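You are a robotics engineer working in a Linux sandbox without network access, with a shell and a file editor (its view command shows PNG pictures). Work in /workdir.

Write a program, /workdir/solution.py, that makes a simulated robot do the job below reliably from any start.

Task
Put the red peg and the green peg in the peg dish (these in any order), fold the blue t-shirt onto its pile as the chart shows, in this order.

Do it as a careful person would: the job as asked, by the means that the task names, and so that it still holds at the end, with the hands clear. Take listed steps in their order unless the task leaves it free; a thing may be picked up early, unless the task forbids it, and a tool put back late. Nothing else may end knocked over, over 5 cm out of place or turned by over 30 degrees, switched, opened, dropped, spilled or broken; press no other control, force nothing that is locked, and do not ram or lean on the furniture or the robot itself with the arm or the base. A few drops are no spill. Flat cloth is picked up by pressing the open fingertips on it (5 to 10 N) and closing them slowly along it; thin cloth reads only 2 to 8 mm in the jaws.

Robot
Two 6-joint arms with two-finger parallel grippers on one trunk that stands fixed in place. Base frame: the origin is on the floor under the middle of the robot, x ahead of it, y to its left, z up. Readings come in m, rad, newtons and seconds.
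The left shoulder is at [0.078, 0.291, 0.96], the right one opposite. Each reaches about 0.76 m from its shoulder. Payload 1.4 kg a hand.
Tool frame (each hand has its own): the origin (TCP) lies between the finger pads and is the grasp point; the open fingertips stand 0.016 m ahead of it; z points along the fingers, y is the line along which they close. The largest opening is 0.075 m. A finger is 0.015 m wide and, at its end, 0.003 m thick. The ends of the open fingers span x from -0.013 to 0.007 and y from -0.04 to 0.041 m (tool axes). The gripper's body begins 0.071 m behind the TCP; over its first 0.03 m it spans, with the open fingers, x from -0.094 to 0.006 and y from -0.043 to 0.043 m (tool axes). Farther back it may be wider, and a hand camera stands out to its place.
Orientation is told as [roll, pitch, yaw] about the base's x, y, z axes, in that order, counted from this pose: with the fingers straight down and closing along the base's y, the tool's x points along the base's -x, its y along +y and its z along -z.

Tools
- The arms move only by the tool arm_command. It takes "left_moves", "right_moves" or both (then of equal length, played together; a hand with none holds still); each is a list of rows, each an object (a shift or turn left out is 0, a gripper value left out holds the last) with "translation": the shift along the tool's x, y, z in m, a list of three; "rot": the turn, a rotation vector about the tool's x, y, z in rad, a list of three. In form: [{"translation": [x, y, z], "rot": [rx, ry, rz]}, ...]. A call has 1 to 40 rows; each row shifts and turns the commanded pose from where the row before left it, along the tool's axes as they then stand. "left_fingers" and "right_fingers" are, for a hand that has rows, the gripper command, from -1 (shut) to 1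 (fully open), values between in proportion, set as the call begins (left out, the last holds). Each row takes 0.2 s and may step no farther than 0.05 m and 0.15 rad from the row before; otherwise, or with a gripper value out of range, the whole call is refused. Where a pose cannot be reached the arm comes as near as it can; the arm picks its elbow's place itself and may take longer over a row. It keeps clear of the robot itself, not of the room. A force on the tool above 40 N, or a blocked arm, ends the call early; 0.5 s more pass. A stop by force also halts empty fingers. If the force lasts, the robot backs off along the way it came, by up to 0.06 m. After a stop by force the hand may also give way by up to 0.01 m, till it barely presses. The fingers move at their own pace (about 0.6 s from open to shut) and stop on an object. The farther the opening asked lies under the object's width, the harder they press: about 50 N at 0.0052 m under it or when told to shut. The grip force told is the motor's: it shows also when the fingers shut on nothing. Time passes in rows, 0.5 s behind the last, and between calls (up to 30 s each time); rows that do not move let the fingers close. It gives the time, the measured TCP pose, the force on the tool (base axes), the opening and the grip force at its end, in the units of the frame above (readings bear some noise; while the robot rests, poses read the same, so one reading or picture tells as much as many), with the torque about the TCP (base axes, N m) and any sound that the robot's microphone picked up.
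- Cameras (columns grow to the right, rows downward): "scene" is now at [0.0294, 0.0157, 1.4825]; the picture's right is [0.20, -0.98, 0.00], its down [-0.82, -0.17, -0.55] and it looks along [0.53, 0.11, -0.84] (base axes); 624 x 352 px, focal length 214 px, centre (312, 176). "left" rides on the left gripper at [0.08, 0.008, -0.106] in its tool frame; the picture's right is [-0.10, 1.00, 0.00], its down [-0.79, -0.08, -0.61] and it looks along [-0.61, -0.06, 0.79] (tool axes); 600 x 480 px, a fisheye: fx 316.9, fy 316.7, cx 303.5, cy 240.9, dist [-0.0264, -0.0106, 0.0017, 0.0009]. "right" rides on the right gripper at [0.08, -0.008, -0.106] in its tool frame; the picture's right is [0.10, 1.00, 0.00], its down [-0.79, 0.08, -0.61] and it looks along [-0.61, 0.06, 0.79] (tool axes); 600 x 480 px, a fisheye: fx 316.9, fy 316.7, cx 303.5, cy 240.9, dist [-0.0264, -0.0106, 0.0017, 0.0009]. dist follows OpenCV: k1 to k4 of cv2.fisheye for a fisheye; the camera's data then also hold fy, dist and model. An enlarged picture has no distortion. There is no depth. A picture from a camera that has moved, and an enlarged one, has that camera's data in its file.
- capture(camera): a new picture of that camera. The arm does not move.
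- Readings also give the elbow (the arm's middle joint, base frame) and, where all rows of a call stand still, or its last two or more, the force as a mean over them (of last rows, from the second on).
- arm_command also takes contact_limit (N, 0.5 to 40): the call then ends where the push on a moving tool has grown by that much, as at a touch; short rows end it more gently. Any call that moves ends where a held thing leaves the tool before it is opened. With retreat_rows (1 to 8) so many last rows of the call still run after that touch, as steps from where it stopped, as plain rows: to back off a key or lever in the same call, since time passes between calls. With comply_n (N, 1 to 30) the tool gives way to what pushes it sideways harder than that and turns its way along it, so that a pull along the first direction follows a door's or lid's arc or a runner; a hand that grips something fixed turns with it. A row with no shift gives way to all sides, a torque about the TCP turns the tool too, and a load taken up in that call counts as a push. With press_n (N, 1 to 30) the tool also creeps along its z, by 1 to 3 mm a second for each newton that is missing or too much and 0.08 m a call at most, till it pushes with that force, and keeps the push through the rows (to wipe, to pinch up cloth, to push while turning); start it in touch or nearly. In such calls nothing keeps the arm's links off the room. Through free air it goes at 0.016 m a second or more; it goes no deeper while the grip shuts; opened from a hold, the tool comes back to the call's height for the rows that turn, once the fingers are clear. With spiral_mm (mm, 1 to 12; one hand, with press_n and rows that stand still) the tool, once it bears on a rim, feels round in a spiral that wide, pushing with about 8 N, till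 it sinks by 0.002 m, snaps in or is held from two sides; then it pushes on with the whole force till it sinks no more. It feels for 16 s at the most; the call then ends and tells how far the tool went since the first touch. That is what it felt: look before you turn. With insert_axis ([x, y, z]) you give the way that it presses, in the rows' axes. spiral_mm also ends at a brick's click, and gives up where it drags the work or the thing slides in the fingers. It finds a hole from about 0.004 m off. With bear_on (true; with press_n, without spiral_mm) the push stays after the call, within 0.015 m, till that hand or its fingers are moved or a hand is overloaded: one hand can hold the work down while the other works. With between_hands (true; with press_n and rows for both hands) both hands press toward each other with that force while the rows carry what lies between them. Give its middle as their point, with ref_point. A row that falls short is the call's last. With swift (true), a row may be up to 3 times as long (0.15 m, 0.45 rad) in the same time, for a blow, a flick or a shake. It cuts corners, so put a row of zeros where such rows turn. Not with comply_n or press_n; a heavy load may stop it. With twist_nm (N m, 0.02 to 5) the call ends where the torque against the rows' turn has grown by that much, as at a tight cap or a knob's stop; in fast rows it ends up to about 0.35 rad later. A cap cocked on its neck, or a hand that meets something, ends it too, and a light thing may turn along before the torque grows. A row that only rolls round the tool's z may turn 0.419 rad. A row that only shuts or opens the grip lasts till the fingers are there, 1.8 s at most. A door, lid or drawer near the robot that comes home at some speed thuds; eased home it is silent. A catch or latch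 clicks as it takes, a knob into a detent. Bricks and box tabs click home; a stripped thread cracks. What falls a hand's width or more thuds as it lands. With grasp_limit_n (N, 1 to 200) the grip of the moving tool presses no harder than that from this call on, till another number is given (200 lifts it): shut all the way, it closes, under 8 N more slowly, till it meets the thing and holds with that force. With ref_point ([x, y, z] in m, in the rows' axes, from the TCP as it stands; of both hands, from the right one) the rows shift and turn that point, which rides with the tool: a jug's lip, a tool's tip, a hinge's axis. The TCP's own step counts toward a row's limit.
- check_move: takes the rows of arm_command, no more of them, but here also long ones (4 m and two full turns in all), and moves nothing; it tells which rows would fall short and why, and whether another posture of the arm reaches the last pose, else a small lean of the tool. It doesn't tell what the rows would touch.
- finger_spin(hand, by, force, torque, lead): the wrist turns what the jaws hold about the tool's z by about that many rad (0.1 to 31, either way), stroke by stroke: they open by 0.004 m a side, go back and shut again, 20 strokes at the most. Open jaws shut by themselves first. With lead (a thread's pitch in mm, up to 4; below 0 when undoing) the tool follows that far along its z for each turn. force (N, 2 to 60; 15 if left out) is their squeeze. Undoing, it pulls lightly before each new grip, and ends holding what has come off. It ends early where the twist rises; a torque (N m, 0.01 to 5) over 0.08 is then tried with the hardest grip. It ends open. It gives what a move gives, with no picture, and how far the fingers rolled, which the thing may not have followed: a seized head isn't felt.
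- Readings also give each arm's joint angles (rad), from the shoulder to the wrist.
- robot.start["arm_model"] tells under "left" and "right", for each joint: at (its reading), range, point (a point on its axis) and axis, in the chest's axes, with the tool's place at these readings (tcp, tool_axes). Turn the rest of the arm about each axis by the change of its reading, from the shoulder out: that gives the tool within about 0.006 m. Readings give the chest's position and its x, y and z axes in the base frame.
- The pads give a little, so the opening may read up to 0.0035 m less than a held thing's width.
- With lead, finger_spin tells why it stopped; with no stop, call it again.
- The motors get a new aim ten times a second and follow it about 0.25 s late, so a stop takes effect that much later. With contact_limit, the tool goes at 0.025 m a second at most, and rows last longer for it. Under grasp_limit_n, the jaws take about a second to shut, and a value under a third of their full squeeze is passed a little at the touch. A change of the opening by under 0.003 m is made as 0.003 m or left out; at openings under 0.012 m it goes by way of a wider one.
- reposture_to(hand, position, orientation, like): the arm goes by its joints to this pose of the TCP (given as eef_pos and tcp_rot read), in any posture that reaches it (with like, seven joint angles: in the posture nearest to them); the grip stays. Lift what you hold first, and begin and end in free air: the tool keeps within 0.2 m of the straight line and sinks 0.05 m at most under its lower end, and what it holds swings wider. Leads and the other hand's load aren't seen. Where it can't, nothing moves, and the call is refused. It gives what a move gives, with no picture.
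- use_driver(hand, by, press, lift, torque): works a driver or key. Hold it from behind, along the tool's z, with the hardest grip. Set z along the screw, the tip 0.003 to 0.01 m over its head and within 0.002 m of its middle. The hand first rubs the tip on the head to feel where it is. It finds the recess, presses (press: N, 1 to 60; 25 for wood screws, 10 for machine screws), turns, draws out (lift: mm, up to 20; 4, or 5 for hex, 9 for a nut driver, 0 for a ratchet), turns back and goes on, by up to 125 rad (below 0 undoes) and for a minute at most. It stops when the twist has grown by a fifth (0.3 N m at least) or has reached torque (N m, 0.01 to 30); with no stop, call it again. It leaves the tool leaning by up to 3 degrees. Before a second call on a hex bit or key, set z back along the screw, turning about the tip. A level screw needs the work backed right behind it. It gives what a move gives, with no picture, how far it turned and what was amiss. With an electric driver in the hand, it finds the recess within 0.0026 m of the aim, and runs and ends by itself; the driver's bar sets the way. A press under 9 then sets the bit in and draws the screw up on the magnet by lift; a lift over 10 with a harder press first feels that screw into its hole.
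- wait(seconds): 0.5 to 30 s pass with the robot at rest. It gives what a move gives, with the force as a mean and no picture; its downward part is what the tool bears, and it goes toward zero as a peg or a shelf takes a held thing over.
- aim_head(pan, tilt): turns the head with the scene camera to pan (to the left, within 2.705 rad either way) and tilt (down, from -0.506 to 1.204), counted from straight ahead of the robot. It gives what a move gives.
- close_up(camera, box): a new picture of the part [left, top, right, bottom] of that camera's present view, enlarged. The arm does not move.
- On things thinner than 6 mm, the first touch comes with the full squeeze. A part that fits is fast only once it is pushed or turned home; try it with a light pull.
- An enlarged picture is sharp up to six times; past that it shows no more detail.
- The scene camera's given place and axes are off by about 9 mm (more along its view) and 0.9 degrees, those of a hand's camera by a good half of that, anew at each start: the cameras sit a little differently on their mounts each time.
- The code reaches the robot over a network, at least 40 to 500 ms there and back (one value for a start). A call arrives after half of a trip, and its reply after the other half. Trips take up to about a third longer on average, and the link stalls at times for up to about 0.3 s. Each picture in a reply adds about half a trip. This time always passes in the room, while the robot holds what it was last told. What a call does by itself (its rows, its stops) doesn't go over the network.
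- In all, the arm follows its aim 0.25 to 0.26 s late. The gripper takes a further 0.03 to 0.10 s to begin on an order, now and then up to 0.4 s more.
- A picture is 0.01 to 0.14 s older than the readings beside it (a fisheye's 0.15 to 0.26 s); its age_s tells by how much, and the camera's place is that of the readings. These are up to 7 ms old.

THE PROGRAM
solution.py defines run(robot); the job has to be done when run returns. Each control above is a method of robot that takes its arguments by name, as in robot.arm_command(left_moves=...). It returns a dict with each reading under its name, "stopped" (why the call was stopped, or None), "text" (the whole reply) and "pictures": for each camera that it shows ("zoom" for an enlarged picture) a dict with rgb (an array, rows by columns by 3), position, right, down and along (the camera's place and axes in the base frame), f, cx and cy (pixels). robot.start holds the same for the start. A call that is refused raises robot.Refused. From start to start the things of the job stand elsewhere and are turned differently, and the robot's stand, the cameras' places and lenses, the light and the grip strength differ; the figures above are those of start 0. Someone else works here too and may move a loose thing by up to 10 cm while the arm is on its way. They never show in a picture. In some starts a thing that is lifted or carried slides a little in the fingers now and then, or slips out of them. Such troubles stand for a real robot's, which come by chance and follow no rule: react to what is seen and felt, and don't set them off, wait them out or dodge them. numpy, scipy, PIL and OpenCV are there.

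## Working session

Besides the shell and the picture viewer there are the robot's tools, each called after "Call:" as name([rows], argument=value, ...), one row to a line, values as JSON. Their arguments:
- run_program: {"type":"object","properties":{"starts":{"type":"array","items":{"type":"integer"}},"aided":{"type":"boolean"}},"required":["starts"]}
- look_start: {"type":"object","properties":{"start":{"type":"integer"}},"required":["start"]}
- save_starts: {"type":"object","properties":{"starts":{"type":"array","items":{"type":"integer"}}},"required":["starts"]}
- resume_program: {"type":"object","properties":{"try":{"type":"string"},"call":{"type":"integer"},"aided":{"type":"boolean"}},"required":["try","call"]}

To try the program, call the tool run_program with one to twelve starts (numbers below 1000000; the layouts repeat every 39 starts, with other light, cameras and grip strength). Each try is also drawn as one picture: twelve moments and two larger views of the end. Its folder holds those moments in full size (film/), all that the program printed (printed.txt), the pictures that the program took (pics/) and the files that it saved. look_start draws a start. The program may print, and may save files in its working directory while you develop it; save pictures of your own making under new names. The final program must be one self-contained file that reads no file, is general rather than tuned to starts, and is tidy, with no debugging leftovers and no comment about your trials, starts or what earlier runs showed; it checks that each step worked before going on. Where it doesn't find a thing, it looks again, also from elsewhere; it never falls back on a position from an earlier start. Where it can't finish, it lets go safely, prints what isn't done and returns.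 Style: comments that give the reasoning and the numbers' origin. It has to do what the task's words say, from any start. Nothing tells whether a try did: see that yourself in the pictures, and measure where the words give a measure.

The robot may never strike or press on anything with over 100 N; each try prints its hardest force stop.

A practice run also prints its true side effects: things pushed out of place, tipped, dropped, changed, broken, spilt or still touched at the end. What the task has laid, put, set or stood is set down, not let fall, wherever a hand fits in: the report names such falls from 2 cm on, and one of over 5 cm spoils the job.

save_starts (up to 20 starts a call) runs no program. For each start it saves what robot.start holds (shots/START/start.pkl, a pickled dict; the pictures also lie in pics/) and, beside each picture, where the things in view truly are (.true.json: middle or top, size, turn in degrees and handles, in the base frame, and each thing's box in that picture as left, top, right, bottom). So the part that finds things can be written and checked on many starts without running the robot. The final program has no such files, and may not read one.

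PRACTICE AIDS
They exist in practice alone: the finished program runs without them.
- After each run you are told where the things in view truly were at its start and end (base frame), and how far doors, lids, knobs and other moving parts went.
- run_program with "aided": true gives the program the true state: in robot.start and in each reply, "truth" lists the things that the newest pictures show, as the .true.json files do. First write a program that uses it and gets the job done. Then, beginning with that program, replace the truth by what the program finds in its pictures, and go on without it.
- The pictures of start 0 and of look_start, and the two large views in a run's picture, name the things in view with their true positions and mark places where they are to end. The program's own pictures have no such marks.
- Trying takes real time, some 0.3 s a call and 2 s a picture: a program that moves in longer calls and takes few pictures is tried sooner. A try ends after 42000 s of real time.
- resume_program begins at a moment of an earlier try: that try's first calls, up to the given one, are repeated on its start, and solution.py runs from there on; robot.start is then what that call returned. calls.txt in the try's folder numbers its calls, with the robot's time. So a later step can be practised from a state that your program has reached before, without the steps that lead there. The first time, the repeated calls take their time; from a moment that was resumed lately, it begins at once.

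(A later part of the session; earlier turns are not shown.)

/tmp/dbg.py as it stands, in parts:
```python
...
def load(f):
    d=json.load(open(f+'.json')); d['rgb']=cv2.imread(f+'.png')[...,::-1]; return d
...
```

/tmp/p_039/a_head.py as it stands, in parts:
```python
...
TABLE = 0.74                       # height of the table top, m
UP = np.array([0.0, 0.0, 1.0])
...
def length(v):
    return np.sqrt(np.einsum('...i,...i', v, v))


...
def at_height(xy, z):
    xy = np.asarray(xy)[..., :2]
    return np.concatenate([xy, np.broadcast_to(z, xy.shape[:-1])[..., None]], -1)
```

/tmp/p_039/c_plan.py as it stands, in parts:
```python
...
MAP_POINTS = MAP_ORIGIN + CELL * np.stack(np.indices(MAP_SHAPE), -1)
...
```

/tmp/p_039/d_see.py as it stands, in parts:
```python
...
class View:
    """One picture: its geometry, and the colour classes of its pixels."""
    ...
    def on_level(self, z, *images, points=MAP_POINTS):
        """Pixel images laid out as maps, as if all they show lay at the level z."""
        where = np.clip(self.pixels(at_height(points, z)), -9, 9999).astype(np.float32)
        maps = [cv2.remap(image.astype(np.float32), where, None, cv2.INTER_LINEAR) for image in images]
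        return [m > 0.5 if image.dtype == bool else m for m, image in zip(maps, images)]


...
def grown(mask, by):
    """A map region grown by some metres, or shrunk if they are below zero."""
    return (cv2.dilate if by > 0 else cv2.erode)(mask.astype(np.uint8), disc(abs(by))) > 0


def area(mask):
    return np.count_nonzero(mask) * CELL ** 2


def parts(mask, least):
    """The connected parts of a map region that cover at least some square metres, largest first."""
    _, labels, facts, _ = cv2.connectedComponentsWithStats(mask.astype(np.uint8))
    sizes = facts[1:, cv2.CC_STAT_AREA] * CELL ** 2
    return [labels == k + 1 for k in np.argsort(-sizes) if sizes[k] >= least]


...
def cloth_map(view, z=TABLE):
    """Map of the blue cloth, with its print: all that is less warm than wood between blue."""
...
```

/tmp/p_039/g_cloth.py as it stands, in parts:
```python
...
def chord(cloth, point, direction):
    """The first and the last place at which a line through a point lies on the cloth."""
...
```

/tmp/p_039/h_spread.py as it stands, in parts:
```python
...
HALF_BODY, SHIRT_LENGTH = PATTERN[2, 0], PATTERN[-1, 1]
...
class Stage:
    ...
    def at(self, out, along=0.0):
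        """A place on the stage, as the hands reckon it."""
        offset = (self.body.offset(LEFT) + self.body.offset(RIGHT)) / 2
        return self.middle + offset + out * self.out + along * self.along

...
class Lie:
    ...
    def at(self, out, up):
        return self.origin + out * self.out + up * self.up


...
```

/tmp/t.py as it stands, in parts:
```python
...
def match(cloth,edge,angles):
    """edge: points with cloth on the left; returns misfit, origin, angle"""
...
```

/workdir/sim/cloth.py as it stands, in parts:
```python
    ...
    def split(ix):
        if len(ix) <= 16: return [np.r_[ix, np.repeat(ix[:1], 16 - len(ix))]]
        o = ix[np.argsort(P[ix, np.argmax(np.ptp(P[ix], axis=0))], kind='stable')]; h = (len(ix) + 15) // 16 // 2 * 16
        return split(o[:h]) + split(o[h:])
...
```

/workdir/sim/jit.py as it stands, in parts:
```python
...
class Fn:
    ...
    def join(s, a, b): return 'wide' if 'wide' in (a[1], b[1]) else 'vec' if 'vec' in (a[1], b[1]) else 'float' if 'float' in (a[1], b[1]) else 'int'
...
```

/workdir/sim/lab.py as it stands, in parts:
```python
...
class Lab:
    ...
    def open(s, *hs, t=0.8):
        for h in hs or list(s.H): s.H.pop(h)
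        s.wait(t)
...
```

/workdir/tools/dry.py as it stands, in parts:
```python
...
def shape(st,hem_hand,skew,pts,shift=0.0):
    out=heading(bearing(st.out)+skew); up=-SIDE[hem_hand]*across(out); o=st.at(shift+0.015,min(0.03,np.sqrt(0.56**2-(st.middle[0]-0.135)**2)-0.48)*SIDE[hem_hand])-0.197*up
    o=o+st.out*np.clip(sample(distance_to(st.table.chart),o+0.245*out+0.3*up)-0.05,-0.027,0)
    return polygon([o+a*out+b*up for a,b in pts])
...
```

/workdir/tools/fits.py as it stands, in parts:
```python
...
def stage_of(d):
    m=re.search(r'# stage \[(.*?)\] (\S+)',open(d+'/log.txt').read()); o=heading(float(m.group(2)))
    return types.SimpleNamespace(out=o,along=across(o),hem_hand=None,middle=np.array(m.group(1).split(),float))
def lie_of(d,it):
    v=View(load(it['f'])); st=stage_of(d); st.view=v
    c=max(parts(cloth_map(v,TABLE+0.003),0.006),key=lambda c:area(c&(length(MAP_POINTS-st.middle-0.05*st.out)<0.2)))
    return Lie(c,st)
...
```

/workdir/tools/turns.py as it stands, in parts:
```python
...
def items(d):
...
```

```bash
cd /workdir && cat > /tmp/hs.py <<'E'
import sys; sys.path.insert(0,'/workdir/tools')
from fits import *
import os
for d in sorted(glob.glob('keep/039*')):
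    if '# stage' not in open(d+'/log.txt').read(): continue
    st=stage_of(d); S=sorted(glob.glob(d+'/pics/*_scene.png'))
    for it in items(d):
        if it['tag']!='hung': continue
        n=int(os.path.basename(it['f'])[:3]); f=[s for s in S if int(os.path.basename(s)[:3])<n][-1]; view=View(load(f))
        tips=np.array([x.split() for x in re.findall(r'\[([^\[\]]*)\]',it['true'].split('tips')[1])],float)
        c=re.search(r"own_corners': (\[\[.*?\]\])",it['true']); c=np.array(eval(c.group(1))) if c else None
        line = np.linspace(tips[0] + at_height(0.06 * st.along, 0.0), tips[1] - at_height(0.06 * st.along, 0.0), 100)
        drops = np.arange(0.03, tips[0, 2] - TABLE + 0.03, 0.004)
        pixels = view.pixels(line - drops[:, None, None] * UP)
        columns, rows = np.moveaxis(np.clip(pixels, 0, np.array(view.blue.shape[::-1]) - 1).astype(int), -1, 0)
        b=view.blue[rows,columns]; lab=ndimage.label(b)[0]; b=lab==np.bincount(lab[b]).argmax()
        low=np.max(b*drops[:,None],0); med=np.median(low)
        held=['%s%.0f'%('hhcc'[np.argmin(length(c-t))],100*length(c-t).min()) for t in tips] if c is not None else ''
        if med>0.2: print(d[-3:],round(it['t']),held,'spread %.2f med %.2f max %.2f at %d'%(length(tips[0]-tips[1]),med,low.max(),np.argmax(ndimage.uniform_filter1d(low,5))),' '.join('%2.0f'%(100*x) for x in low[2::6]))
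E
python /tmp/hs.py; cat > /tmp/pr.py <<'E'
import sys; sys.path.insert(0,'/workdir/tools')
from fits import *
for d in sorted(glob.glob('keep/039*')):
    if '# stage' not in open(d+'/log.txt').read(): continue
    st=stage_of(d); last=0; s=''
    for it in items(d):
        if it['tag']!='lie' or 'sideways' not in it['more'] or it['t']==last: continue
        last=it['t']; v=View(load(it['f'])); c=max(parts(cloth_map(v,TABLE+0.003),0.006),key=lambda c:area(c&(length(MAP_POINTS-st.middle-0.05*st.out)<0.2)))
        blue,light=v.on_level(TABLE+0.003,v.blue,v.light); inner=grown(c,-0.02)
        s+=' %.0f:%d'%(it['t'],np.count_nonzero(inner&~blue&(light>np.median(light[inner])-0.1)))
    print(d[-3:],s)
E
python /tmp/pr.py
```

```text
105 91 ['c2', 'c1'] spread 0.45 med 0.27 max 0.29 at 31  0  0  0  0 12 29 28 27 27 27 27 27 28 19  0  0  0
105 112 ['h5', 'h3'] spread 0.30 med 0.40 max 0.41 at 21 35 37 39 41 40 39 39 40 41 41 41 41 41 41 38  0  0
105 132 ['c9', 'h2'] spread 0.37 med 0.29 max 0.38 at 17  0 26 36 37 35 33 28 28 28 29 29 30 31 32  4  0  0
105 217 ['h3', 'h1'] spread 0.30 med 0.41 max 0.45 at 36  0 42 43 42 43 43 44 42 39 40 41 43 43 37  0  0  0
105 237 ['h4', 'c13'] spread 0.38 med 0.29 max 0.33 at 66  0  0 29 29 31 31 31 29 28 29 31 33 28 25 19  0  0
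105 338 ['h3', 'c2'] spread 0.43 med 0.20 max 0.29 at 27  0  0  6 11 29 29 28 28 27 26 25 22 19 16 10  0  0
105 357 ['h3', 'c11'] spread 0.35 med 0.27 max 0.37 at 69  0  0  0 15 31 29 29 27 27 31 33 36 32 25 17  0  0
112 125 ['h2', 'h3'] spread 0.26 med 0.39 max 0.43 at 47  0  0 38 41 41 41 41 42 42 41 39 39 38 37 39 39 39
112 149 ['h2', 'c13'] spread 0.39 med 0.25 max 0.34 at 24  0  0  0 22 33 32 30 26 23 22 27 30 33 30 25 13  0
112 279 ['c4', 'c14'] spread 0.31 med 0.38 max 0.46 at 72  0  0 37 38 37 38 39 39 39 40 41 43 46 20 15 13  0
112 303 ['c4', 'h7'] spread 0.36 med 0.21 max 0.41 at 50  0  0 16 29 33 35 37 39 41 37 24 21 21 21 21 19  0
t79 229 ['c2', 'h2'] spread 0.32 med 0.28 max 0.41 at 44  0  7 23 35 37 38 40 41 39 30 29 27 27 28 27  0  0
t79 333 ['c13', 'h2'] spread 0.38 med 0.27 max 0.33 at 18  0  0 27 33 31 31 27 27 27 27 27 27 28 29  0  0  0
t80 136 ['c15', 'h3'] spread 0.37 med 0.27 max 0.37 at 29  0  0  6 23 34 35 33 26 27 27 27 27 28 29 29  0  0
t80 234 ['c3', 'c2'] spread 0.46 med 0.21 max 0.33 at 30  0  0  0  4 20 32 30 30 30 30 31 30 29  0  0  0  0
t80 257 ['c3', 'h3'] spread 0.32 med 0.25 max 0.49 at 49  0  0  0  0 14 25 35 44 49 41 31 27 25 25 24 25 26
t80 336 ['c2', 'h8'] spread 0.32 med 0.25 max 0.45 at 71  0  0  0 15 25 27 30 33 35 37 40 43 41 17  0  0  0
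t80 374 ['c3', 'c1'] spread 0.46 med 0.22 max 0.32 at 28  0  0  0  5 31 31 31 31 31 28 29 31 31  4  5  0  0
t81 130 ['h2', 'h1'] spread 0.28 med 0.38 max 0.43 at 58  0 37 37 39 39 39 40 39 39 43 43 34 11  0  0  0  0
t81 151 ['h2', 'c11'] spread 0.37 med 0.30 max 0.35 at 74  0 32 32 32 31 31 29 28 27 26 31 32 35 32 27 19  0
t84 168 ['h2', 'h1'] spread 0.27 med 0.37 max 0.41 at 49  0  0  5 29 30 35 38 39 41 37 37 37 38 39  0  0  0
t84 189 ['h2', 'c6'] spread 0.35 med 0.25 max 0.29 at 32  0  0  9 21 27 29 27 28 27 29 28 26 25 23 19  0  0
t84 330 ['h1', 'c9'] spread 0.37 med 0.26 max 0.38 at 70  0  0  0 10 19 29 29 29 28 34 36 37 34 26 14  0  0
t84 431 ['c2', 'c11'] spread 0.33 med 0.37 max 0.38 at 57  0  0 33 36 37 37 37 36 37 38 38 37 37 13 13  0  0
t84 456 ['h2', 'h3'] spread 0.29 med 0.43 max 0.47 at 59 43 44 45 43 42 41 40 40 41 42 46 46 46 46 44  0  0
t85 252 ['c16', 'h1'] spread 0.39 med 0.22 max 0.29 at 68  0  8 19 27 27 25 21 23 24 25 25 28 18  4  0  0  0
t85 278 ['c18', 'c5'] spread 0.26 med 0.30 max 0.37 at 42  0  0 21 22 28 33 36 37 35 35 32 30 30 31 29  0  0
t85 303 ['h9', 'c7'] spread 0.30 med 0.27 max 0.35 at 43  0 20 21 21 22 22 31 35 35 33 32 30 29 29  0  0  0
t90 117 ['c2', 'c2'] spread 0.46 med 0.28 max 0.29 at 77  0  0  0  0  7 29 29 28 28 28 28 28 29 28  0  0  0
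t90 144 ['h4', 'h3'] spread 0.29 med 0.40 max 0.43 at 33  0 37 39 40 41 43 42 40 40 40 40 40 40 39 39 33  0
t90 166 ['c8', 'h4'] spread 0.36 med 0.30 max 0.41 at 18 16 27 36 40 36 35 29 30 30 31 31 30 29 29 29  0  0
t90 318 ['c14', 'h3'] spread 0.39 med 0.27 max 0.35 at 19  0  0 28 34 33 31 26 26 27 27 28 28 29 29 29  0  0
t90 405 ['c11', 'h3'] spread 0.40 med 0.29 max 0.37 at 21  0 12 29 37 35 34 27 28 29 29 29 29 30 30 30  0  0
t94 102 ['c2', 'c2'] spread 0.46 med 0.29 max 0.31 at 34  0  0  0  5  6 31 31 31 29 29 30 31 30 31  4  0  0
t94 127 ['h2', 'h3'] spread 0.28 med 0.43 max 0.45 at 75  0  0  0 42 43 43 44 44 45 41 41 41 45 44 43 41 41
t94 149 ['c17', 'h3'] spread 0.39 med 0.24 max 0.32 at 19  0 17 28 31 29 28 23 24 25 26 27 28 30 14  0  0  0
t94 397 ['c5', 'c10'] spread 0.27 med 0.33 max 0.43 at 41  0  0  0  0 17 31 42 42 38 37 38 39 39 39 13  7  0
t94 419 ['h2', 'c10'] spread 0.36 med 0.30 max 0.37 at 79  0  0 17 30 31 31 31 30 29 28 29 29 35 37 34 28  0
t96 126 ['c2', 'h3'] spread 0.45 med 0.21 max 0.25 at 43  0  0 14 21 23 24 25 25 25 25 25 25  8  4  0  0  0
t96 146 ['c10', 'h4'] spread 0.38 med 0.28 max 0.40 at 21  0 19 33 39 38 35 28 29 31 31 29 27 27 22  8  0  0
t96 239 ['c2', 'h3'] spread 0.48 med 0.21 max 0.30 at 55  0  0 10 21 22 25 27 28 29 30 30 29 11  6  0  0  0
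t96 259 ['c12', 'h3'] spread 0.40 med 0.28 max 0.37 at 21  0 17 30 37 34 33 27 28 28 28 28 28 27  0  0  0  0
t96 414 ['c12', 'c7'] spread 0.25 med 0.39 max 0.43 at 34  0  0 17 19 42 43 43 42 41 41 40 40 39 35  0  0  0
105  141:1312 158:0 246:1020 263:0 282:1575 299:163 367:560 384:0 402:39 420:0 439:489
112  162:579 184:0 206:514 316:0 338:355 361:0 384:225 406:0
t79  153:0 174:1120 280:440 346:1014 369:0 391:1673 413:0
t80  147:1119 167:0 187:1229 270:0
t81  161:1389 181:0
t84  201:1716 222:0 242:873 263:0 284:524 342:629 362:0
t85  125:0 193:0 317:0 342:477 366:0
t90  179:1511 201:0 223:1398 246:42 268:1456 332:1159 419:0
t94  160:95 179:0 200:544 220:0 236:0 250:0 270:637 290:0 310:0 331:703 430:1053 451:0 472:398 492:0
t96  157:0 176:1149 196:146 269:651 288:0 306:534 325:825 347:585
```

```bash
cd /workdir && python - <<'E'
import re,glob
for d in sorted(glob.glob('keep/039*')):
    L=open(d+'/log.txt').read().split('\n'); hs=[]; s=''; s2=''
    for l in L:
        m=re.match(r' *# hover (\d)',l)
        if m: hs.append(int(m.group(1)))
        m=re.match(r' *# reads (\S+) (\S+)',l)
        if m:
            r=[round(1e4*float(m.group(h+1))) for h in hs]
            if len(hs)==1: s+=' %d'%r[0]
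            else: s2+=' %d'%r[1]
            hs=[]
    print(d[-3:],'one:',s,'| second of two:',s2)
E
grep -n 'push dish\|# dish \|# pile \|push pile\|drag goal\|TRUE \[' keep/039_start81/log.txt | cut -c1-230; cat keep/039_start81/printed.txt | tail -8 | cut -c1-400
```

```text
105 one:  43 39 35 23 23 20 35 31 43 39 31 43 | second of two:  39 39 27 31 31 31 39 31 35 27 35
110 one:  | second of two: 
112 one:  48 36 29 38 36 26 36 38 36 48 | second of two:  38 36 41 36 34 36 36
t78 one:  | second of two: 
t79 one:  47 49 34 36 36 29 46 38 36 25 | second of two:  30 36 40 34 40 25 44
t80 one:  46 42 37 24 44 42 33 22 48 29 42 46 | second of two:  44 35 40 37
t81 one:  32 38 25 36 | second of two:  38 32 46 58
t84 one:  38 35 38 38 46 42 35 38 42 42 | second of two:  38 32 32 38 38 35 21
t85 one:  23 46 32 36 34 42 40 40 36 | second of two:  42 32 40 29 32 51
t90 one:  50 45 36 31 34 25 39 28 36 | second of two:  36 31 34 34 39 31
t94 one:  51 33 36 48 48 33 27 | second of two:  39 33 42 36 0 0 39 33 21 36 42 39 36 39 33
t96 one:  28 28 34 25 37 31 31 43 28 40 43 | second of two:  37 37 37 34 37 34 37
35:   # dish [0.291 0.136] (array([0.277, 0.128]), array([0.122, 0.132]), np.float64(1.6373641188360288))
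78:   # dish [0.291 0.13 ] (array([0.277, 0.131]), array([0.126, 0.137]), np.float64(1.681453782657213))
97:   # pile [ 0.371 -0.463] -2.7702 misfit 0.0049
99:   # dish [0.293 0.131] 97.125 misfit 0.0043
103:   # push dish side 0 slant -0.25 way 0.22 turn 0.0 expect [0.32  0.349] hand 0 opening 0.075 short None
117:   # dish [0.26  0.333] 107.868 misfit 0.0076
118:   # push dish side 0 slant -0.25 way 0.22 turn -18.9076 expect [0.283 0.552] hand 0 opening 0.0338 short 0.0084
132:   # dish [0.205 0.504] 63.8935 misfit 0.0102
133:   # push dish side 3 slant -0.25 way 0.1669 turn 28.6894 expect [0.355 0.43 ] hand 0 opening 0.0338 short None
147:   # dish [0.373 0.428] 89.0019 misfit 0.0064
564:   # pile [ 0.371 -0.463] -2.7702 misfit 0.0049
565:   # drag goal [ 0.391 -0.143] -2.7702 cost 0.1796 -> 0.0161
588:   # pile [ 0.388 -0.181] -1.3378 misfit 0.0053
589:   # drag goal [ 0.398 -0.131] -1.3378 cost 0.0306 -> 0.0168
653:   # TRUE [('peg di', [0.36, 0.422, 0.755], -180.0), ('folded', [0.383, -0.188, 0.771], -91.0)]
669:   # push pile side 3 slant 0.0 way 0.22 turn 0.0 expect [ 0.383 -0.401] hand 1 opening 0.075 short None
683:   # pile [ 0.397 -0.391] -4.2026 misfit 0.006
684:   # push pile side 3 slant -0.25 way 0.0729 turn 0.0 expect [ 0.374 -0.46 ] hand 1 opening 0.075 short 0.0103
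698:   # pile [ 0.386 -0.462] -8.4998 misfit 0.0067
699:   # push dish side 2 slant -0.25 way 0.22 turn 0.0 expect [0.315 0.216] hand 0 opening 0.075 short None
713:   # dish [0.381 0.236] 89.0019 misfit 0.007
714:   # push dish side 2 slant -0.125 way 0.0961 turn 0.0 expect [0.367 0.141] hand 0 opening 0.075 short 0.0211
728:   # dish [0.383 0.141] 91.8667 misfit 0.0071
729:   # push dish side 1 slant 0.125 way 0.0961 turn 0.0 expect [0.288 0.126] hand 0 opening 0.075 short None
743:   # dish [0.306 0.128] 95.4477 misfit 0.0068
749:   # TRUE [('folded', [0.372, -0.466, 0.771], -96.0), ('folded', [0.382, -0.475, 0.75], -97.0)]
```

```bash
cd /workdir && python - <<'E'
import re,glob,numpy as np
for d in sorted(glob.glob('keep/039*'))+sorted(glob.glob('runs/03[0-8]*')):
    try: L=open(d+'/log.txt').read().split('\n')
    except: continue
    pos={}; pend=None
    for l in L:
        m=re.match(r' *# (dish|pile) \[([^\]]*)\] (\S+) misfit',l)
        if m:
            p=np.array(m.group(2).split(),float); a=float(m.group(3))
            if pend and pend[0]==m.group(1):
                n,side,sl,way,turn,op=pend; p0,a0=pos[n]; dv=p-p0; ang=np.degrees(np.arctan2(dv[1],dv[0]))-a0-90*side-(a-a0)/2; ang=(ang+180)%360-180
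                if n=='dish' or way>0.1: print(d[-12:],n,'slant %3.0f got %3.0f | way %.2f got %.2f | turn %3.0f got %3.0f | op %.3f'%(np.degrees(sl),ang,way,np.hypot(*dv),turn,a-a0,op))
                pend=None
            pos[m.group(1)]=(p,a)
        m=re.match(r' *# push (\w+) side (\d) slant (\S+) way (\S+) turn (\S+) .* opening (\S+)',l)
        if m: pend=(m.group(1),int(m.group(2)),*map(float,m.groups()[2:]))
E
```

```text
/039_start81 dish slant -14 got  -3 | way 0.22 got 0.20 | turn   0 got  11 | op 0.075
/039_start81 dish slant -14 got  22 | way 0.22 got 0.18 | turn -19 got -44 | op 0.034
/039_start81 dish slant -14 got -11 | way 0.17 got 0.18 | turn  29 got  25 | op 0.034
/039_start81 pile slant   0 got   5 | way 0.22 got 0.21 | turn   0 got  -3 | op 0.075
/039_start81 dish slant -14 got   3 | way 0.22 got 0.19 | turn   0 got   0 | op 0.075
/039_start81 dish slant  -7 got   1 | way 0.10 got 0.10 | turn   0 got   3 | op 0.075
/039_start81 dish slant   7 got   6 | way 0.10 got 0.08 | turn   0 got   4 | op 0.075
/039_start85 pile slant   7 got   5 | way 0.17 got 0.15 | turn -14 got -19 | op 0.075
/039_start94 dish slant   7 got   0 | way 0.22 got 0.21 | turn   0 got   3 | op 0.075
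/039_start94 dish slant   7 got  -0 | way 0.07 got 0.07 | turn   0 got   2 | op 0.075
/030_start43 pile slant  14 got  12 | way 0.22 got 0.21 | turn   0 got   6 | op 0.075
/030_start43 pile slant -14 got  -7 | way 0.17 got 0.16 | turn -14 got -22 | op 0.075
/030_start50 pile slant -14 got -13 | way 0.17 got 0.17 | turn   0 got   1 | op 0.075
/030_start56 dish slant   0 got  -1 | way 0.13 got 0.10 | turn   0 got   0 | op 0.075
/030_start56 dish slant   0 got   1 | way 0.03 got 0.03 | turn   0 got  -1 | op 0.075
/030_start64 pile slant  14 got  15 | way 0.22 got 0.22 | turn   0 got  -6 | op 0.075
/030_start75 dish slant   0 got   1 | way 0.13 got 0.13 | turn   0 got   1 | op 0.075
```

```bash
cd /workdir && cat > /tmp/nk.py <<'E'
import sys; sys.path.insert(0,'/workdir/tools')
from fits import *
import pickle
out=[]
for d in sorted(glob.glob('keep/039*')):
    log=open(d+'/log.txt').read()
    if '# stage' not in log: continue
    off=np.median([np.array(m.split(),float) for m in re.findall(r'# shift \[(.*?)\]',log)],0); last=0
    for it in items(d):
        if it['tag']!='lie' or 'sideways' not in it['more'] or it['t']==last: continue
        last=it['t']; l=lie_of(d,it); m=re.search(r"'neck': (\[.*?\])",it['true']); neck=np.array(eval(m.group(1)))[:2]-off
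        P=MAP_POINTS[l.cloth]-l.origin; u,o=P@l.up,P@l.out; top_=np.percentile(u,99.7)
        ch=chord(l.cloth,l.at(0.082,0.2),l.up); fold=(l.at(0,SHIRT_LENGTH)-l.fold)@l.inward
        r=[(neck-l.origin)@l.out]+[o[u>top_-k].mean() for k in (0.015,0.03,0.05)]+[o[u>top_-k].max() for k in (0.02,0.035,0.05)]
        out.append([l.smooth,*r,fold]); print(d[-3:],round(it['t']),'S' if l.smooth else '-','len %.0f'%(1000*length(ch[1]-ch[0])),'fold %.0f'%(1000*fold),'neck,est',(1000*np.array(r)).round().astype(int))
A=np.array(out); A=A[A[:,0]>0]
print('neck mean/sd',A[:,1].mean(),A[:,1].std())
for k in range(2,8): print(k,(A[:,k]-A[:,1]).mean(),(A[:,k]-A[:,1]).std(),np.corrcoef(A[:,k],A[:,1])[0,1])
E
python /tmp/nk.py | sed 's/  */ /g' | paste - - | cut -c1-200
```

```text
105 141 S len 389 fold 138 neck,est [-28 9 14 20 127 162 202]	105 158 S len 412 fold 86 neck,est [ 8 -1 6 14 89 111 142]
105 246 - len 374 fold 104 neck,est [ -4 -3 0 10 86 118 151]	105 263 - len 394 fold 57 neck,est [ 8 18 23 31 110 139 156]
105 282 - len 381 fold 91 neck,est [ 13 0 1 6 86 110 129]	105 299 S len 418 fold 32 neck,est [ 51 33 37 43 101 124 129]
105 367 - len 307 fold 70 neck,est [ 0 20 28 38 122 154 183]	105 384 - len 352 fold 115 neck,est [ 0 -3 -1 8 97 133 160]
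105 402 - len 355 fold 77 neck,est [-13 6 15 27 107 142 165]	105 420 - len 334 fold 126 neck,est [ -7 2 3 10 106 142 166]
105 439 - len 363 fold 78 neck,est [ -2 -4 2 16 79 116 154]	112 162 - len 362 fold 99 neck,est [ 0 4 9 20 95 131 163]
112 184 S len 397 fold 78 neck,est [ -3 10 16 26 98 135 159]	112 206 S len 390 fold 87 neck,est [-11 -6 6 19 98 140 157]
112 316 - len 373 fold 141 neck,est [ -5 18 9 9 114 142 165]	112 338 S len 399 fold 53 neck,est [-19 0 13 29 110 146 177]
112 361 S len 403 fold 98 neck,est [ 18 -1 2 9 103 129 149]	112 384 S len 399 fold 52 neck,est [ -7 8 20 30 100 128 152]
112 406 S len 408 fold 100 neck,est [ 24 5 6 12 99 119 145]	t79 153 - len 419 fold 52 neck,est [ -1 30 37 49 113 144 170]
t79 174 - len 332 fold 63 neck,est [ -8 -10 -7 -2 86 120 143]	t79 280 S len 401 fold 23 neck,est [-68 -1 0 7 19 34 74]
t79 346 - len 389 fold 84 neck,est [ -8 0 8 20 83 135 163]	t79 369 S len 415 fold 47 neck,est [ 22 12 17 22 85 106 120]
t79 391 S len 409 fold 129 neck,est [-35 -14 -8 -2 89 125 153]	t79 413 S len 415 fold 78 neck,est [ 16 2 9 18 92 121 143]
t80 147 - len 387 fold 88 neck,est [ 11 28 34 42 147 178 194]	t80 167 - len 382 fold 17 neck,est [ 36 15 23 36 71 105 134]
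t80 187 - len 418 fold 68 neck,est [ 18 3 11 21 82 115 144]	t80 270 - len 300 fold 85 neck,est [ 19 -61 -65 -49 -40 -9 51]
t81 161 S len 402 fold 130 neck,est [-22 1 3 12 103 142 175]	t81 181 S len 406 fold 93 neck,est [ -7 -7 0 12 91 130 157]
t84 201 - len 342 fold 134 neck,est [ -4 11 1 3 91 122 155]	t84 222 S len 417 fold 111 neck,est [-21 22 19 26 118 150 173]
t84 242 S len 402 fold 142 neck,est [-21 -7 -1 6 103 143 174]	t84 263 - len 381 fold 84 neck,est [ 7 -12 -3 7 82 115 134]
t84 284 S len 412 fold 44 neck,est [ 3 14 18 25 111 132 148]	t84 342 - len 324 fold 89 neck,est [ -6 4 9 21 101 135 170]
t84 362 - len 355 fold 94 neck,est [ 1 -10 -3 9 87 124 149]	t85 125 S len 414 fold 21 neck,est [-27 -1 18 34 113 145 169]
t85 193 S len 397 fold -37 neck,est [ 65 58 68 76 105 136 149]	t85 317 S len 404 fold 162 neck,est [ 17 68 70 74 127 160 190]
t85 342 S len 399 fold 79 neck,est [-18 -7 4 20 92 133 172]	t85 366 S len 408 fold 101 neck,est [-17 -13 -6 4 91 120 148]
t90 179 - len 403 fold 102 neck,est [ 2 -2 3 14 98 142 174]	t90 201 - len 407 fold 62 neck,est [ 13 10 16 24 96 117 149]
t90 223 S len 401 fold 74 neck,est [ 8 2 7 15 97 119 139]	t90 246 - len 411 fold 32 neck,est [ 22 18 25 32 88 106 131]
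t90 268 S len 404 fold 80 neck,est [ 32 30 35 39 121 135 145]	t90 332 S len 401 fold 110 neck,est [-21 -6 8 22 109 150 184]
t90 419 S len 409 fold 61 neck,est [-10 12 19 31 108 144 174]	t94 160 - len 395 fold 50 neck,est [ 2 15 25 38 90 137 168]
t94 179 S len 405 fold 128 neck,est [ -6 -21 -19 -10 82 115 143]	t94 200 S len 413 fold 93 neck,est [-23 -6 3 14 97 132 156]
t94 220 S len 409 fold 106 neck,est [ -1 -13 -5 4 90 115 141]	t94 236 S len 407 fold 111 neck,est [ -4 -13 -6 4 88 116 143]
t94 250 S len 409 fold 107 neck,est [ -3 -12 -5 4 89 117 140]	t94 270 S len 407 fold 95 neck,est [-21 -10 -2 8 86 116 140]
t94 290 S len 408 fold 94 neck,est [ 2 -3 3 11 93 121 143]	t94 310 - len 405 fold -8 neck,est [-36 51 63 77 117 152 181]
t94 331 S len 404 fold 78 neck,est [-19 3 7 17 88 117 141]	t94 430 - len 401 fold 54 neck,est [-12 11 22 37 118 155 181]
t94 451 S len 406 fold 114 neck,est [ -2 1 1 8 108 144 165]	t94 472 S len 405 fold 82 neck,est [-21 -10 3 15 97 130 156]
t94 492 S len 412 fold 98 neck,est [-11 -2 4 15 101 136 163]	t96 157 S len 403 fold 61 neck,est [ 23 0 9 18 91 116 140]
t96 176 - len 380 fold 48 neck,est [-81 -20 -10 2 36 71 100]	t96 196 S len 420 fold 33 neck,est [ 47 20 30 37 95 118 131]
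t96 269 S len 399 fold 115 neck,est [-22 15 25 36 136 177 206]	t96 288 S len 413 fold 119 neck,est [-20 -20 -14 -4 88 120 146]
t96 306 S len 418 fold 112 neck,est [-18 -4 0 10 101 137 164]	t96 325 S len 575 fold 120 neck,est [ -7 -16 -12 -1 94 121 157]
t96 347 S len 415 fold 106 neck,est [-19 -7 -2 7 99 126 149]	neck mean/sd -0.00433067343820569 0.024066245859815497
2 0.007067938545097097 0.019967489014914706 0.5789660647236413	3 0.013573892888436677 0.02008220100156954 0.5720238291318654
4 0.02292846346750065 0.020973909038011666 0.5228951069694878	5 0.10261348235754253 0.02542751739910815 0.2653158590950435
6 0.13307173856895257 0.03028024294766498 0.08016880858669466	7 0.1581715951144177 0.03500308593967069 -0.16800749079782826
```

```bash
cd /workdir; wc -l p/*; cat e.py; cat p/a_head.py p/g_cloth.py
```

```text
    61 p/a_head.py
   101 p/b_kin.py
   197 p/c_plan.py
   230 p/d_see.py
   201 p/e_arms.py
   164 p/f_pegs.py
   216 p/f_push.py
   158 p/g_cloth.py
   344 p/h_spread.py
   193 p/i_fold.py
    24 p/j_run.py
  1889 total
END = 1798559755; PEEK, CAP = False, (END - _T0) / 60 - 15
import types
def zoom(body, pile, tag):
    body.park(); body.scene(pile.middle + 0.17 * heading(np.arange(8) * np.pi / 4)); tell(body, tag); slabs(body)
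_far = fold_far_side
def fold_far_side(*a):
    globals().update(CAP=(END - _T0) / 60); return _far(*a)
_put = put_on_pile
def put_on_pile(body, stage):
    globals().update(PEEK=True); _put(body, stage); side_look(body, stage.pile); globals().update(PEEK=False)
_restore = Stage.restore
def restore(s):
    _restore(s); on_pile(s.body, s.pile); note('TRUTH', true(s.body))
Stage.restore = restore
def side_look(body, pile):
    """hand-camera views of the pile from low angles"""
    goals = {}
    for hand in BOTH:
        tip = at_height(pile.middle + [-0.1, 0.17 * SIDE[hand]], PILE_TOP + 0.09)
        q = inverse(hand, tip, tool_axes(-0.9 * SIDE[hand], 1.0))
        if np.all(q > JOINT_MIN) and np.all(q < JOINT_MAX): goals[hand] = q
    with contextlib.suppress(Trouble):
        body.transit(goals, opening=FULL_OPENING); peek(body, goals)
    body.park()
def main(robot):
    emu = "EMU" in globals(); flat = _os.environ.get('FLAT')
    if not flat and robot.start.get('t', 9) is not None and robot.start.get('t', 9) < 1: return _run(robot)
    if emu:
        for k, p in enumerate(EMU.pegs): p[0][:2] = np.array(EMU.L['dish'][:2]) + [0, 0.04 * k - 0.02]
    body = resumed(robot); table = Table(body); stage = Stage(body, table)
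    if emu and flat:
        globals().update(TOLERANCE=0.06)
        stage.clear(); EMU.cl.place(stage.at(0.01), bearing(int(flat) * stage.along), False); EMU.cl.settle(0.2)
        fold_shirt(body, stage)
    else:
        globals().update(PEEK=True, CAP=60)
        if area(stage.shirt()) > 0.06:
            turn_round(body, stage, fold_hem_up(body, stage, types.SimpleNamespace(hem_hand=1, up=np.array([0.05, 1.0]))))
        else: turn_round(body, stage, -stage.out)
        put_on_pile(body, stage)
    note('TRUTH', true(body)); side_look(body, stage.pile); note('ALL DONE')
"""Put two pegs in their dish, then fold a crumpled t-shirt onto its pile."""
import contextlib
import itertools

import cv2
import numpy as np
from scipy import ndimage
from scipy.spatial.transform import Rotation

TABLE = 0.74                       # height of the table top, m
UP = np.array([0.0, 0.0, 1.0])
HANDS = ('left', 'right')
LEFT, RIGHT = 0, 1


class Trouble(Exception):
    """A step that cannot be done."""


class Slip(Trouble):
    """A step that went wrong, and is worth another try."""


class Blocked(Slip):
    """A pose that the arms did not get to."""


def length(v):
    return np.sqrt(np.einsum('...i,...i', v, v))


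def unit(v):
    return v / (length(v)[..., None] + 1e-12)


def heading(angle):
    return np.stack([np.cos(angle), np.sin(angle)], -1)


def bearing(v):
    return np.arctan2(v[..., 1], v[..., 0])


def across(v):
    """The level vector v turned a quarter to the left."""
    return np.stack([-v[..., 1], v[..., 0]], -1)


def beyond(values):
    return np.maximum(values, 0)


def wrap(angle, period=2 * np.pi):
    return (angle + period / 2) % period - period / 2


def at_height(xy, z):
    xy = np.asarray(xy)[..., :2]
    return np.concatenate([xy, np.broadcast_to(z, xy.shape[:-1])[..., None]], -1)


# ---------------------------------------------------------------- handling cloth
PINCH_OPENING, PINCH_FORCE = 0.04, 6.0    # the ridge between the jaws is half the opening high
PINCH_TILT = 0.45                         # fingers that lean more slide over the cloth
PINCH_REACH = 0.565                       # from the waist, with that tilt
HOVER = 0.07                              # fingertips pass over any fold at this height


def within(cloth, tip, least=0.022):
    """The point nearest to a tip of the cloth at which both fingertips are on it."""
    inner = MAP_POINTS[grown(cloth, -0.014)]
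    gaps = length(inner - tip)
    return inner[np.argmin(np.where(gaps > least, gaps, 1))]


def chord(cloth, point, direction):
    """The first and the last place at which a line through a point lies on the cloth."""
    line = point + np.arange(-0.5, 0.5, CELL / 2)[:, None] * direction
    line = line[sample(cloth.astype(float), line) > 0.5]
    if not len(line):
        raise Slip('the shirt does not lie as it should')
    return line[[0, -1]]


def seen_shift(view, cloth, point, guess, level):
    """How far the cloth round a point lies, in a hand's view, from where a map has it."""
    near = CELL * np.stack(np.mgrid[-32:33, -32:33], -1)
    around = point + guess + CELL * np.stack(np.mgrid[-50:51, -50:51], -1)
    shape = sample(cloth.astype(float), point + near)
    weight = np.exp(-(length(near) / 0.045) ** 2)
    blue = sample(cloth_map(view, level).astype(float), around)
    known = view.on_level(level, ~view.hidden, points=around)[0]
    misfit = sum(cv2.matchTemplate(a.astype(np.float32), b.astype(np.float32), cv2.TM_CCORR)
                 for a, b in ((known * blue, weight * (1 - shape)), (known * (1 - blue), weight * shape)))
    shifts = CELL * np.stack(np.mgrid[-18:19, -18:19], -1)
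    misfit = misfit / weight.sum() + 20 * length(shifts) ** 2       # along a straight edge, stay
    note('shift', guess + shifts.reshape(-1, 2)[np.argmin(misfit)], 'misfit', misfit.min())  #dev
    return guess + shifts.reshape(-1, 2)[np.argmin(misfit)]


def reaches(body, hand, point, closing, slack):
    """Whether a hand can pinch there; a grip that tilts too much or is hemmed in costs more than 2."""
    return np.any(grips(body.room, hand, at_height(point + body.offset(hand), TABLE), closing, slack, PINCH_TILT)[0] < 2)


def pinch(body, cloth, picks, level=TABLE + 0.003, force=PINCH_FORCE, spin=0.0):
    """Pinch the cloth up at {hand: (point of a map, direction of the jaws' travel, slack of that)}.

    On the way down each hand's camera tells where that hand has its point, which is added to
    its offsets. Returns the points of the map that the hands have come to.
    """
    options = [(np.zeros(1), q[None]) for q in body.joints()]
    for hand, (point, closing, slack) in picks.items():
        options[hand] = grips(body.room, hand, at_height(point + body.offset(hand), level - 0.003),
                              closing, slack, PINCH_TILT, spin)
    for wider in (0, 1.5 * MARGIN, 3 * MARGIN, np.inf):
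        poses = best_pair(options, [HOVER * (hand in picks) for hand in BOTH], wider)
        if poses is None:
            raise Blocked('the cloth is out of reach')
        with contextlib.suppress(Blocked):
            body.transit({hand: shifted(hand, poses[hand], HOVER * UP) for hand in picks}, opening=PINCH_OPENING)
            break
    places = {}
    for hand, (point, _, _) in picks.items():
        guess = body.offset(hand)
        body.offsets[hand].append(seen_shift(body.hand_view(hand), cloth, point, guess, level))
        tip, body.pinched[hand], _ = forward(hand, poses[hand])
        places[hand] = tip + at_height(body.offsets[hand][-1] - guess, 0.0)
        note('hover', hand, point, 'closing', np.degrees(bearing(body.pinched[hand][:, 1])), 'tilt', np.arccos(-body.pinched[hand][2, 2]))  #dev
    body.press(places, force)
    body.fingers(picks, 0.0)
    peek(body, picks); note('reads', body.opening(LEFT), body.opening(RIGHT))  #dev
    check_hold(body, picks)
    return {hand: body.tip(hand)[:2] - body.offsets[hand][-1] for hand in picks}


def holds(body, hand):
    """Shut jaws read nothing, and one fold of the shirt 0.002 m."""
    return 0.001 < body.opening(hand) < 0.025


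def check_hold(body, hands):
    if not all(holds(body, hand) for hand in hands):
        raise Slip('the cloth is not in the fingers')


def finer(knots):
    """Four even steps from each row of a table to the next."""
    steps = np.linspace(0, len(knots) - 1, 4 * len(knots) - 3)[1:]
    return np.stack([np.interp(steps, np.arange(len(knots)), column) for column in knots.T], -1)


def carry(body, stops, speed=0.35, wrists=None):
    """Lead the held cloth through {hand: points}; the hands tilt as their reach requires.

    Two hands swing round their middle. They turn with the line between them, unless wrists
    tells for each hand and stop its spin about the upright and the vector by which it leans, in rad.
    """
    hands = sorted(stops)
    knots = np.stack([np.vstack([body.tip(hand), stops[hand]]) for hand in hands], 1)
    middle, half = knots.mean(1), knots[:, 0] - knots.mean(1)
    values = np.c_[middle, length(half[:, :2]), np.unwrap(bearing(half)), half[:, 2]]
    steps = finer(values)
    half = at_height(steps[:, 3:4] * heading(steps[:, 4]), steps[:, 5])
    axes = {}
    for hand in hands:
        turns = np.c_[steps[:, 4] - values[0, 4], np.zeros((len(steps), 2))] if wrists is None else finer(np.vstack([np.zeros(3), wrists[hand]]))
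        axes[hand] = np.array([leaned(turned(body.pinched[hand], turn[0]), turn[1:]) for turn in turns])
        body.pinched[hand] = turned(body.pinched[hand], turns[-1, 0])
    body.lead({hand: steps[:, :3] + sign * half for hand, sign in zip(hands, (1, -1))},
              0.012 if wrists is None else 0.04, axes, speed=speed)
    check_hold(body, hands)


def withdraw(body, hands, wipes=None):
    """Open the fingers, draw them off the ridge along their own line, and park the hands.

    Or else they wipe across the ridge by a vector, so that the rear finger lays it flat.
    """
    hands = [hand for hand in hands if not body.parked(hand)]
    if not hands:
        return
    body.fingers(hands, 0.03)
    tracks = {hand: body.tip(hand) + (np.outer([0.01, 0.03, 0.055], unit(0.3 * UP - body.pose(hand)[1][:, 2])) if wipes is None else
                                      at_height(np.outer([0.3, 0.6, 0.9, 1, 1], wipes[hand]), [0, 0, 0, 0.01, 0.05]))
              for hand in hands}
    body.lead(tracks, 0.05, speed=0.2 if wipes is None else 0.14)
    peek(body, hands)  #dev
    body.park(hands)


def spread_of(body):
    return length(body.tip(LEFT) - body.tip(RIGHT))


def abreast(middle, way, spread):
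    """Places of the two hands, some way apart, that go side by side along a way toward the robot."""
    return {hand: middle - SIDE[hand] * spread / 2 * across(way) for hand in BOTH}


def lift(body, places, height):
    """Lift the shirt clear of the table, and bring the hands to {hand: place} at a height."""
    clear = max(TABLE + 0.18, *(body.tip(hand)[2] for hand in places))
    carry(body, {hand: [at_height(body.tip(hand), clear), at_height(place, TABLE + height)]
                 for hand, place in places.items()}, speed=0.4)


def lay(body, ends, way, hung, laid, lowest=0.018, first=()):
    """Lay some length of the hanging shirt down while the hands go along a way to {hand: place}.

    The face that looks along the way goes down. The hands run ahead of the cloth at first, so
    that it leaves the table at 60 degrees and is drawn out flat. Each stop, also of those that
    come first, is a distance from the end and a height.
    """
    stops = [*first, (laid, hung + 0.01), (laid - 0.025, hung - 0.03), (0.23 * laid, hung - 0.49 * laid), (0.0, hung - 0.92 * laid)]
    carry(body, {hand: [at_height(end - back * way, TABLE + max(height, lowest)) for back, height in stops]
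                 for hand, end in ends.items()}, speed=0.3)
```

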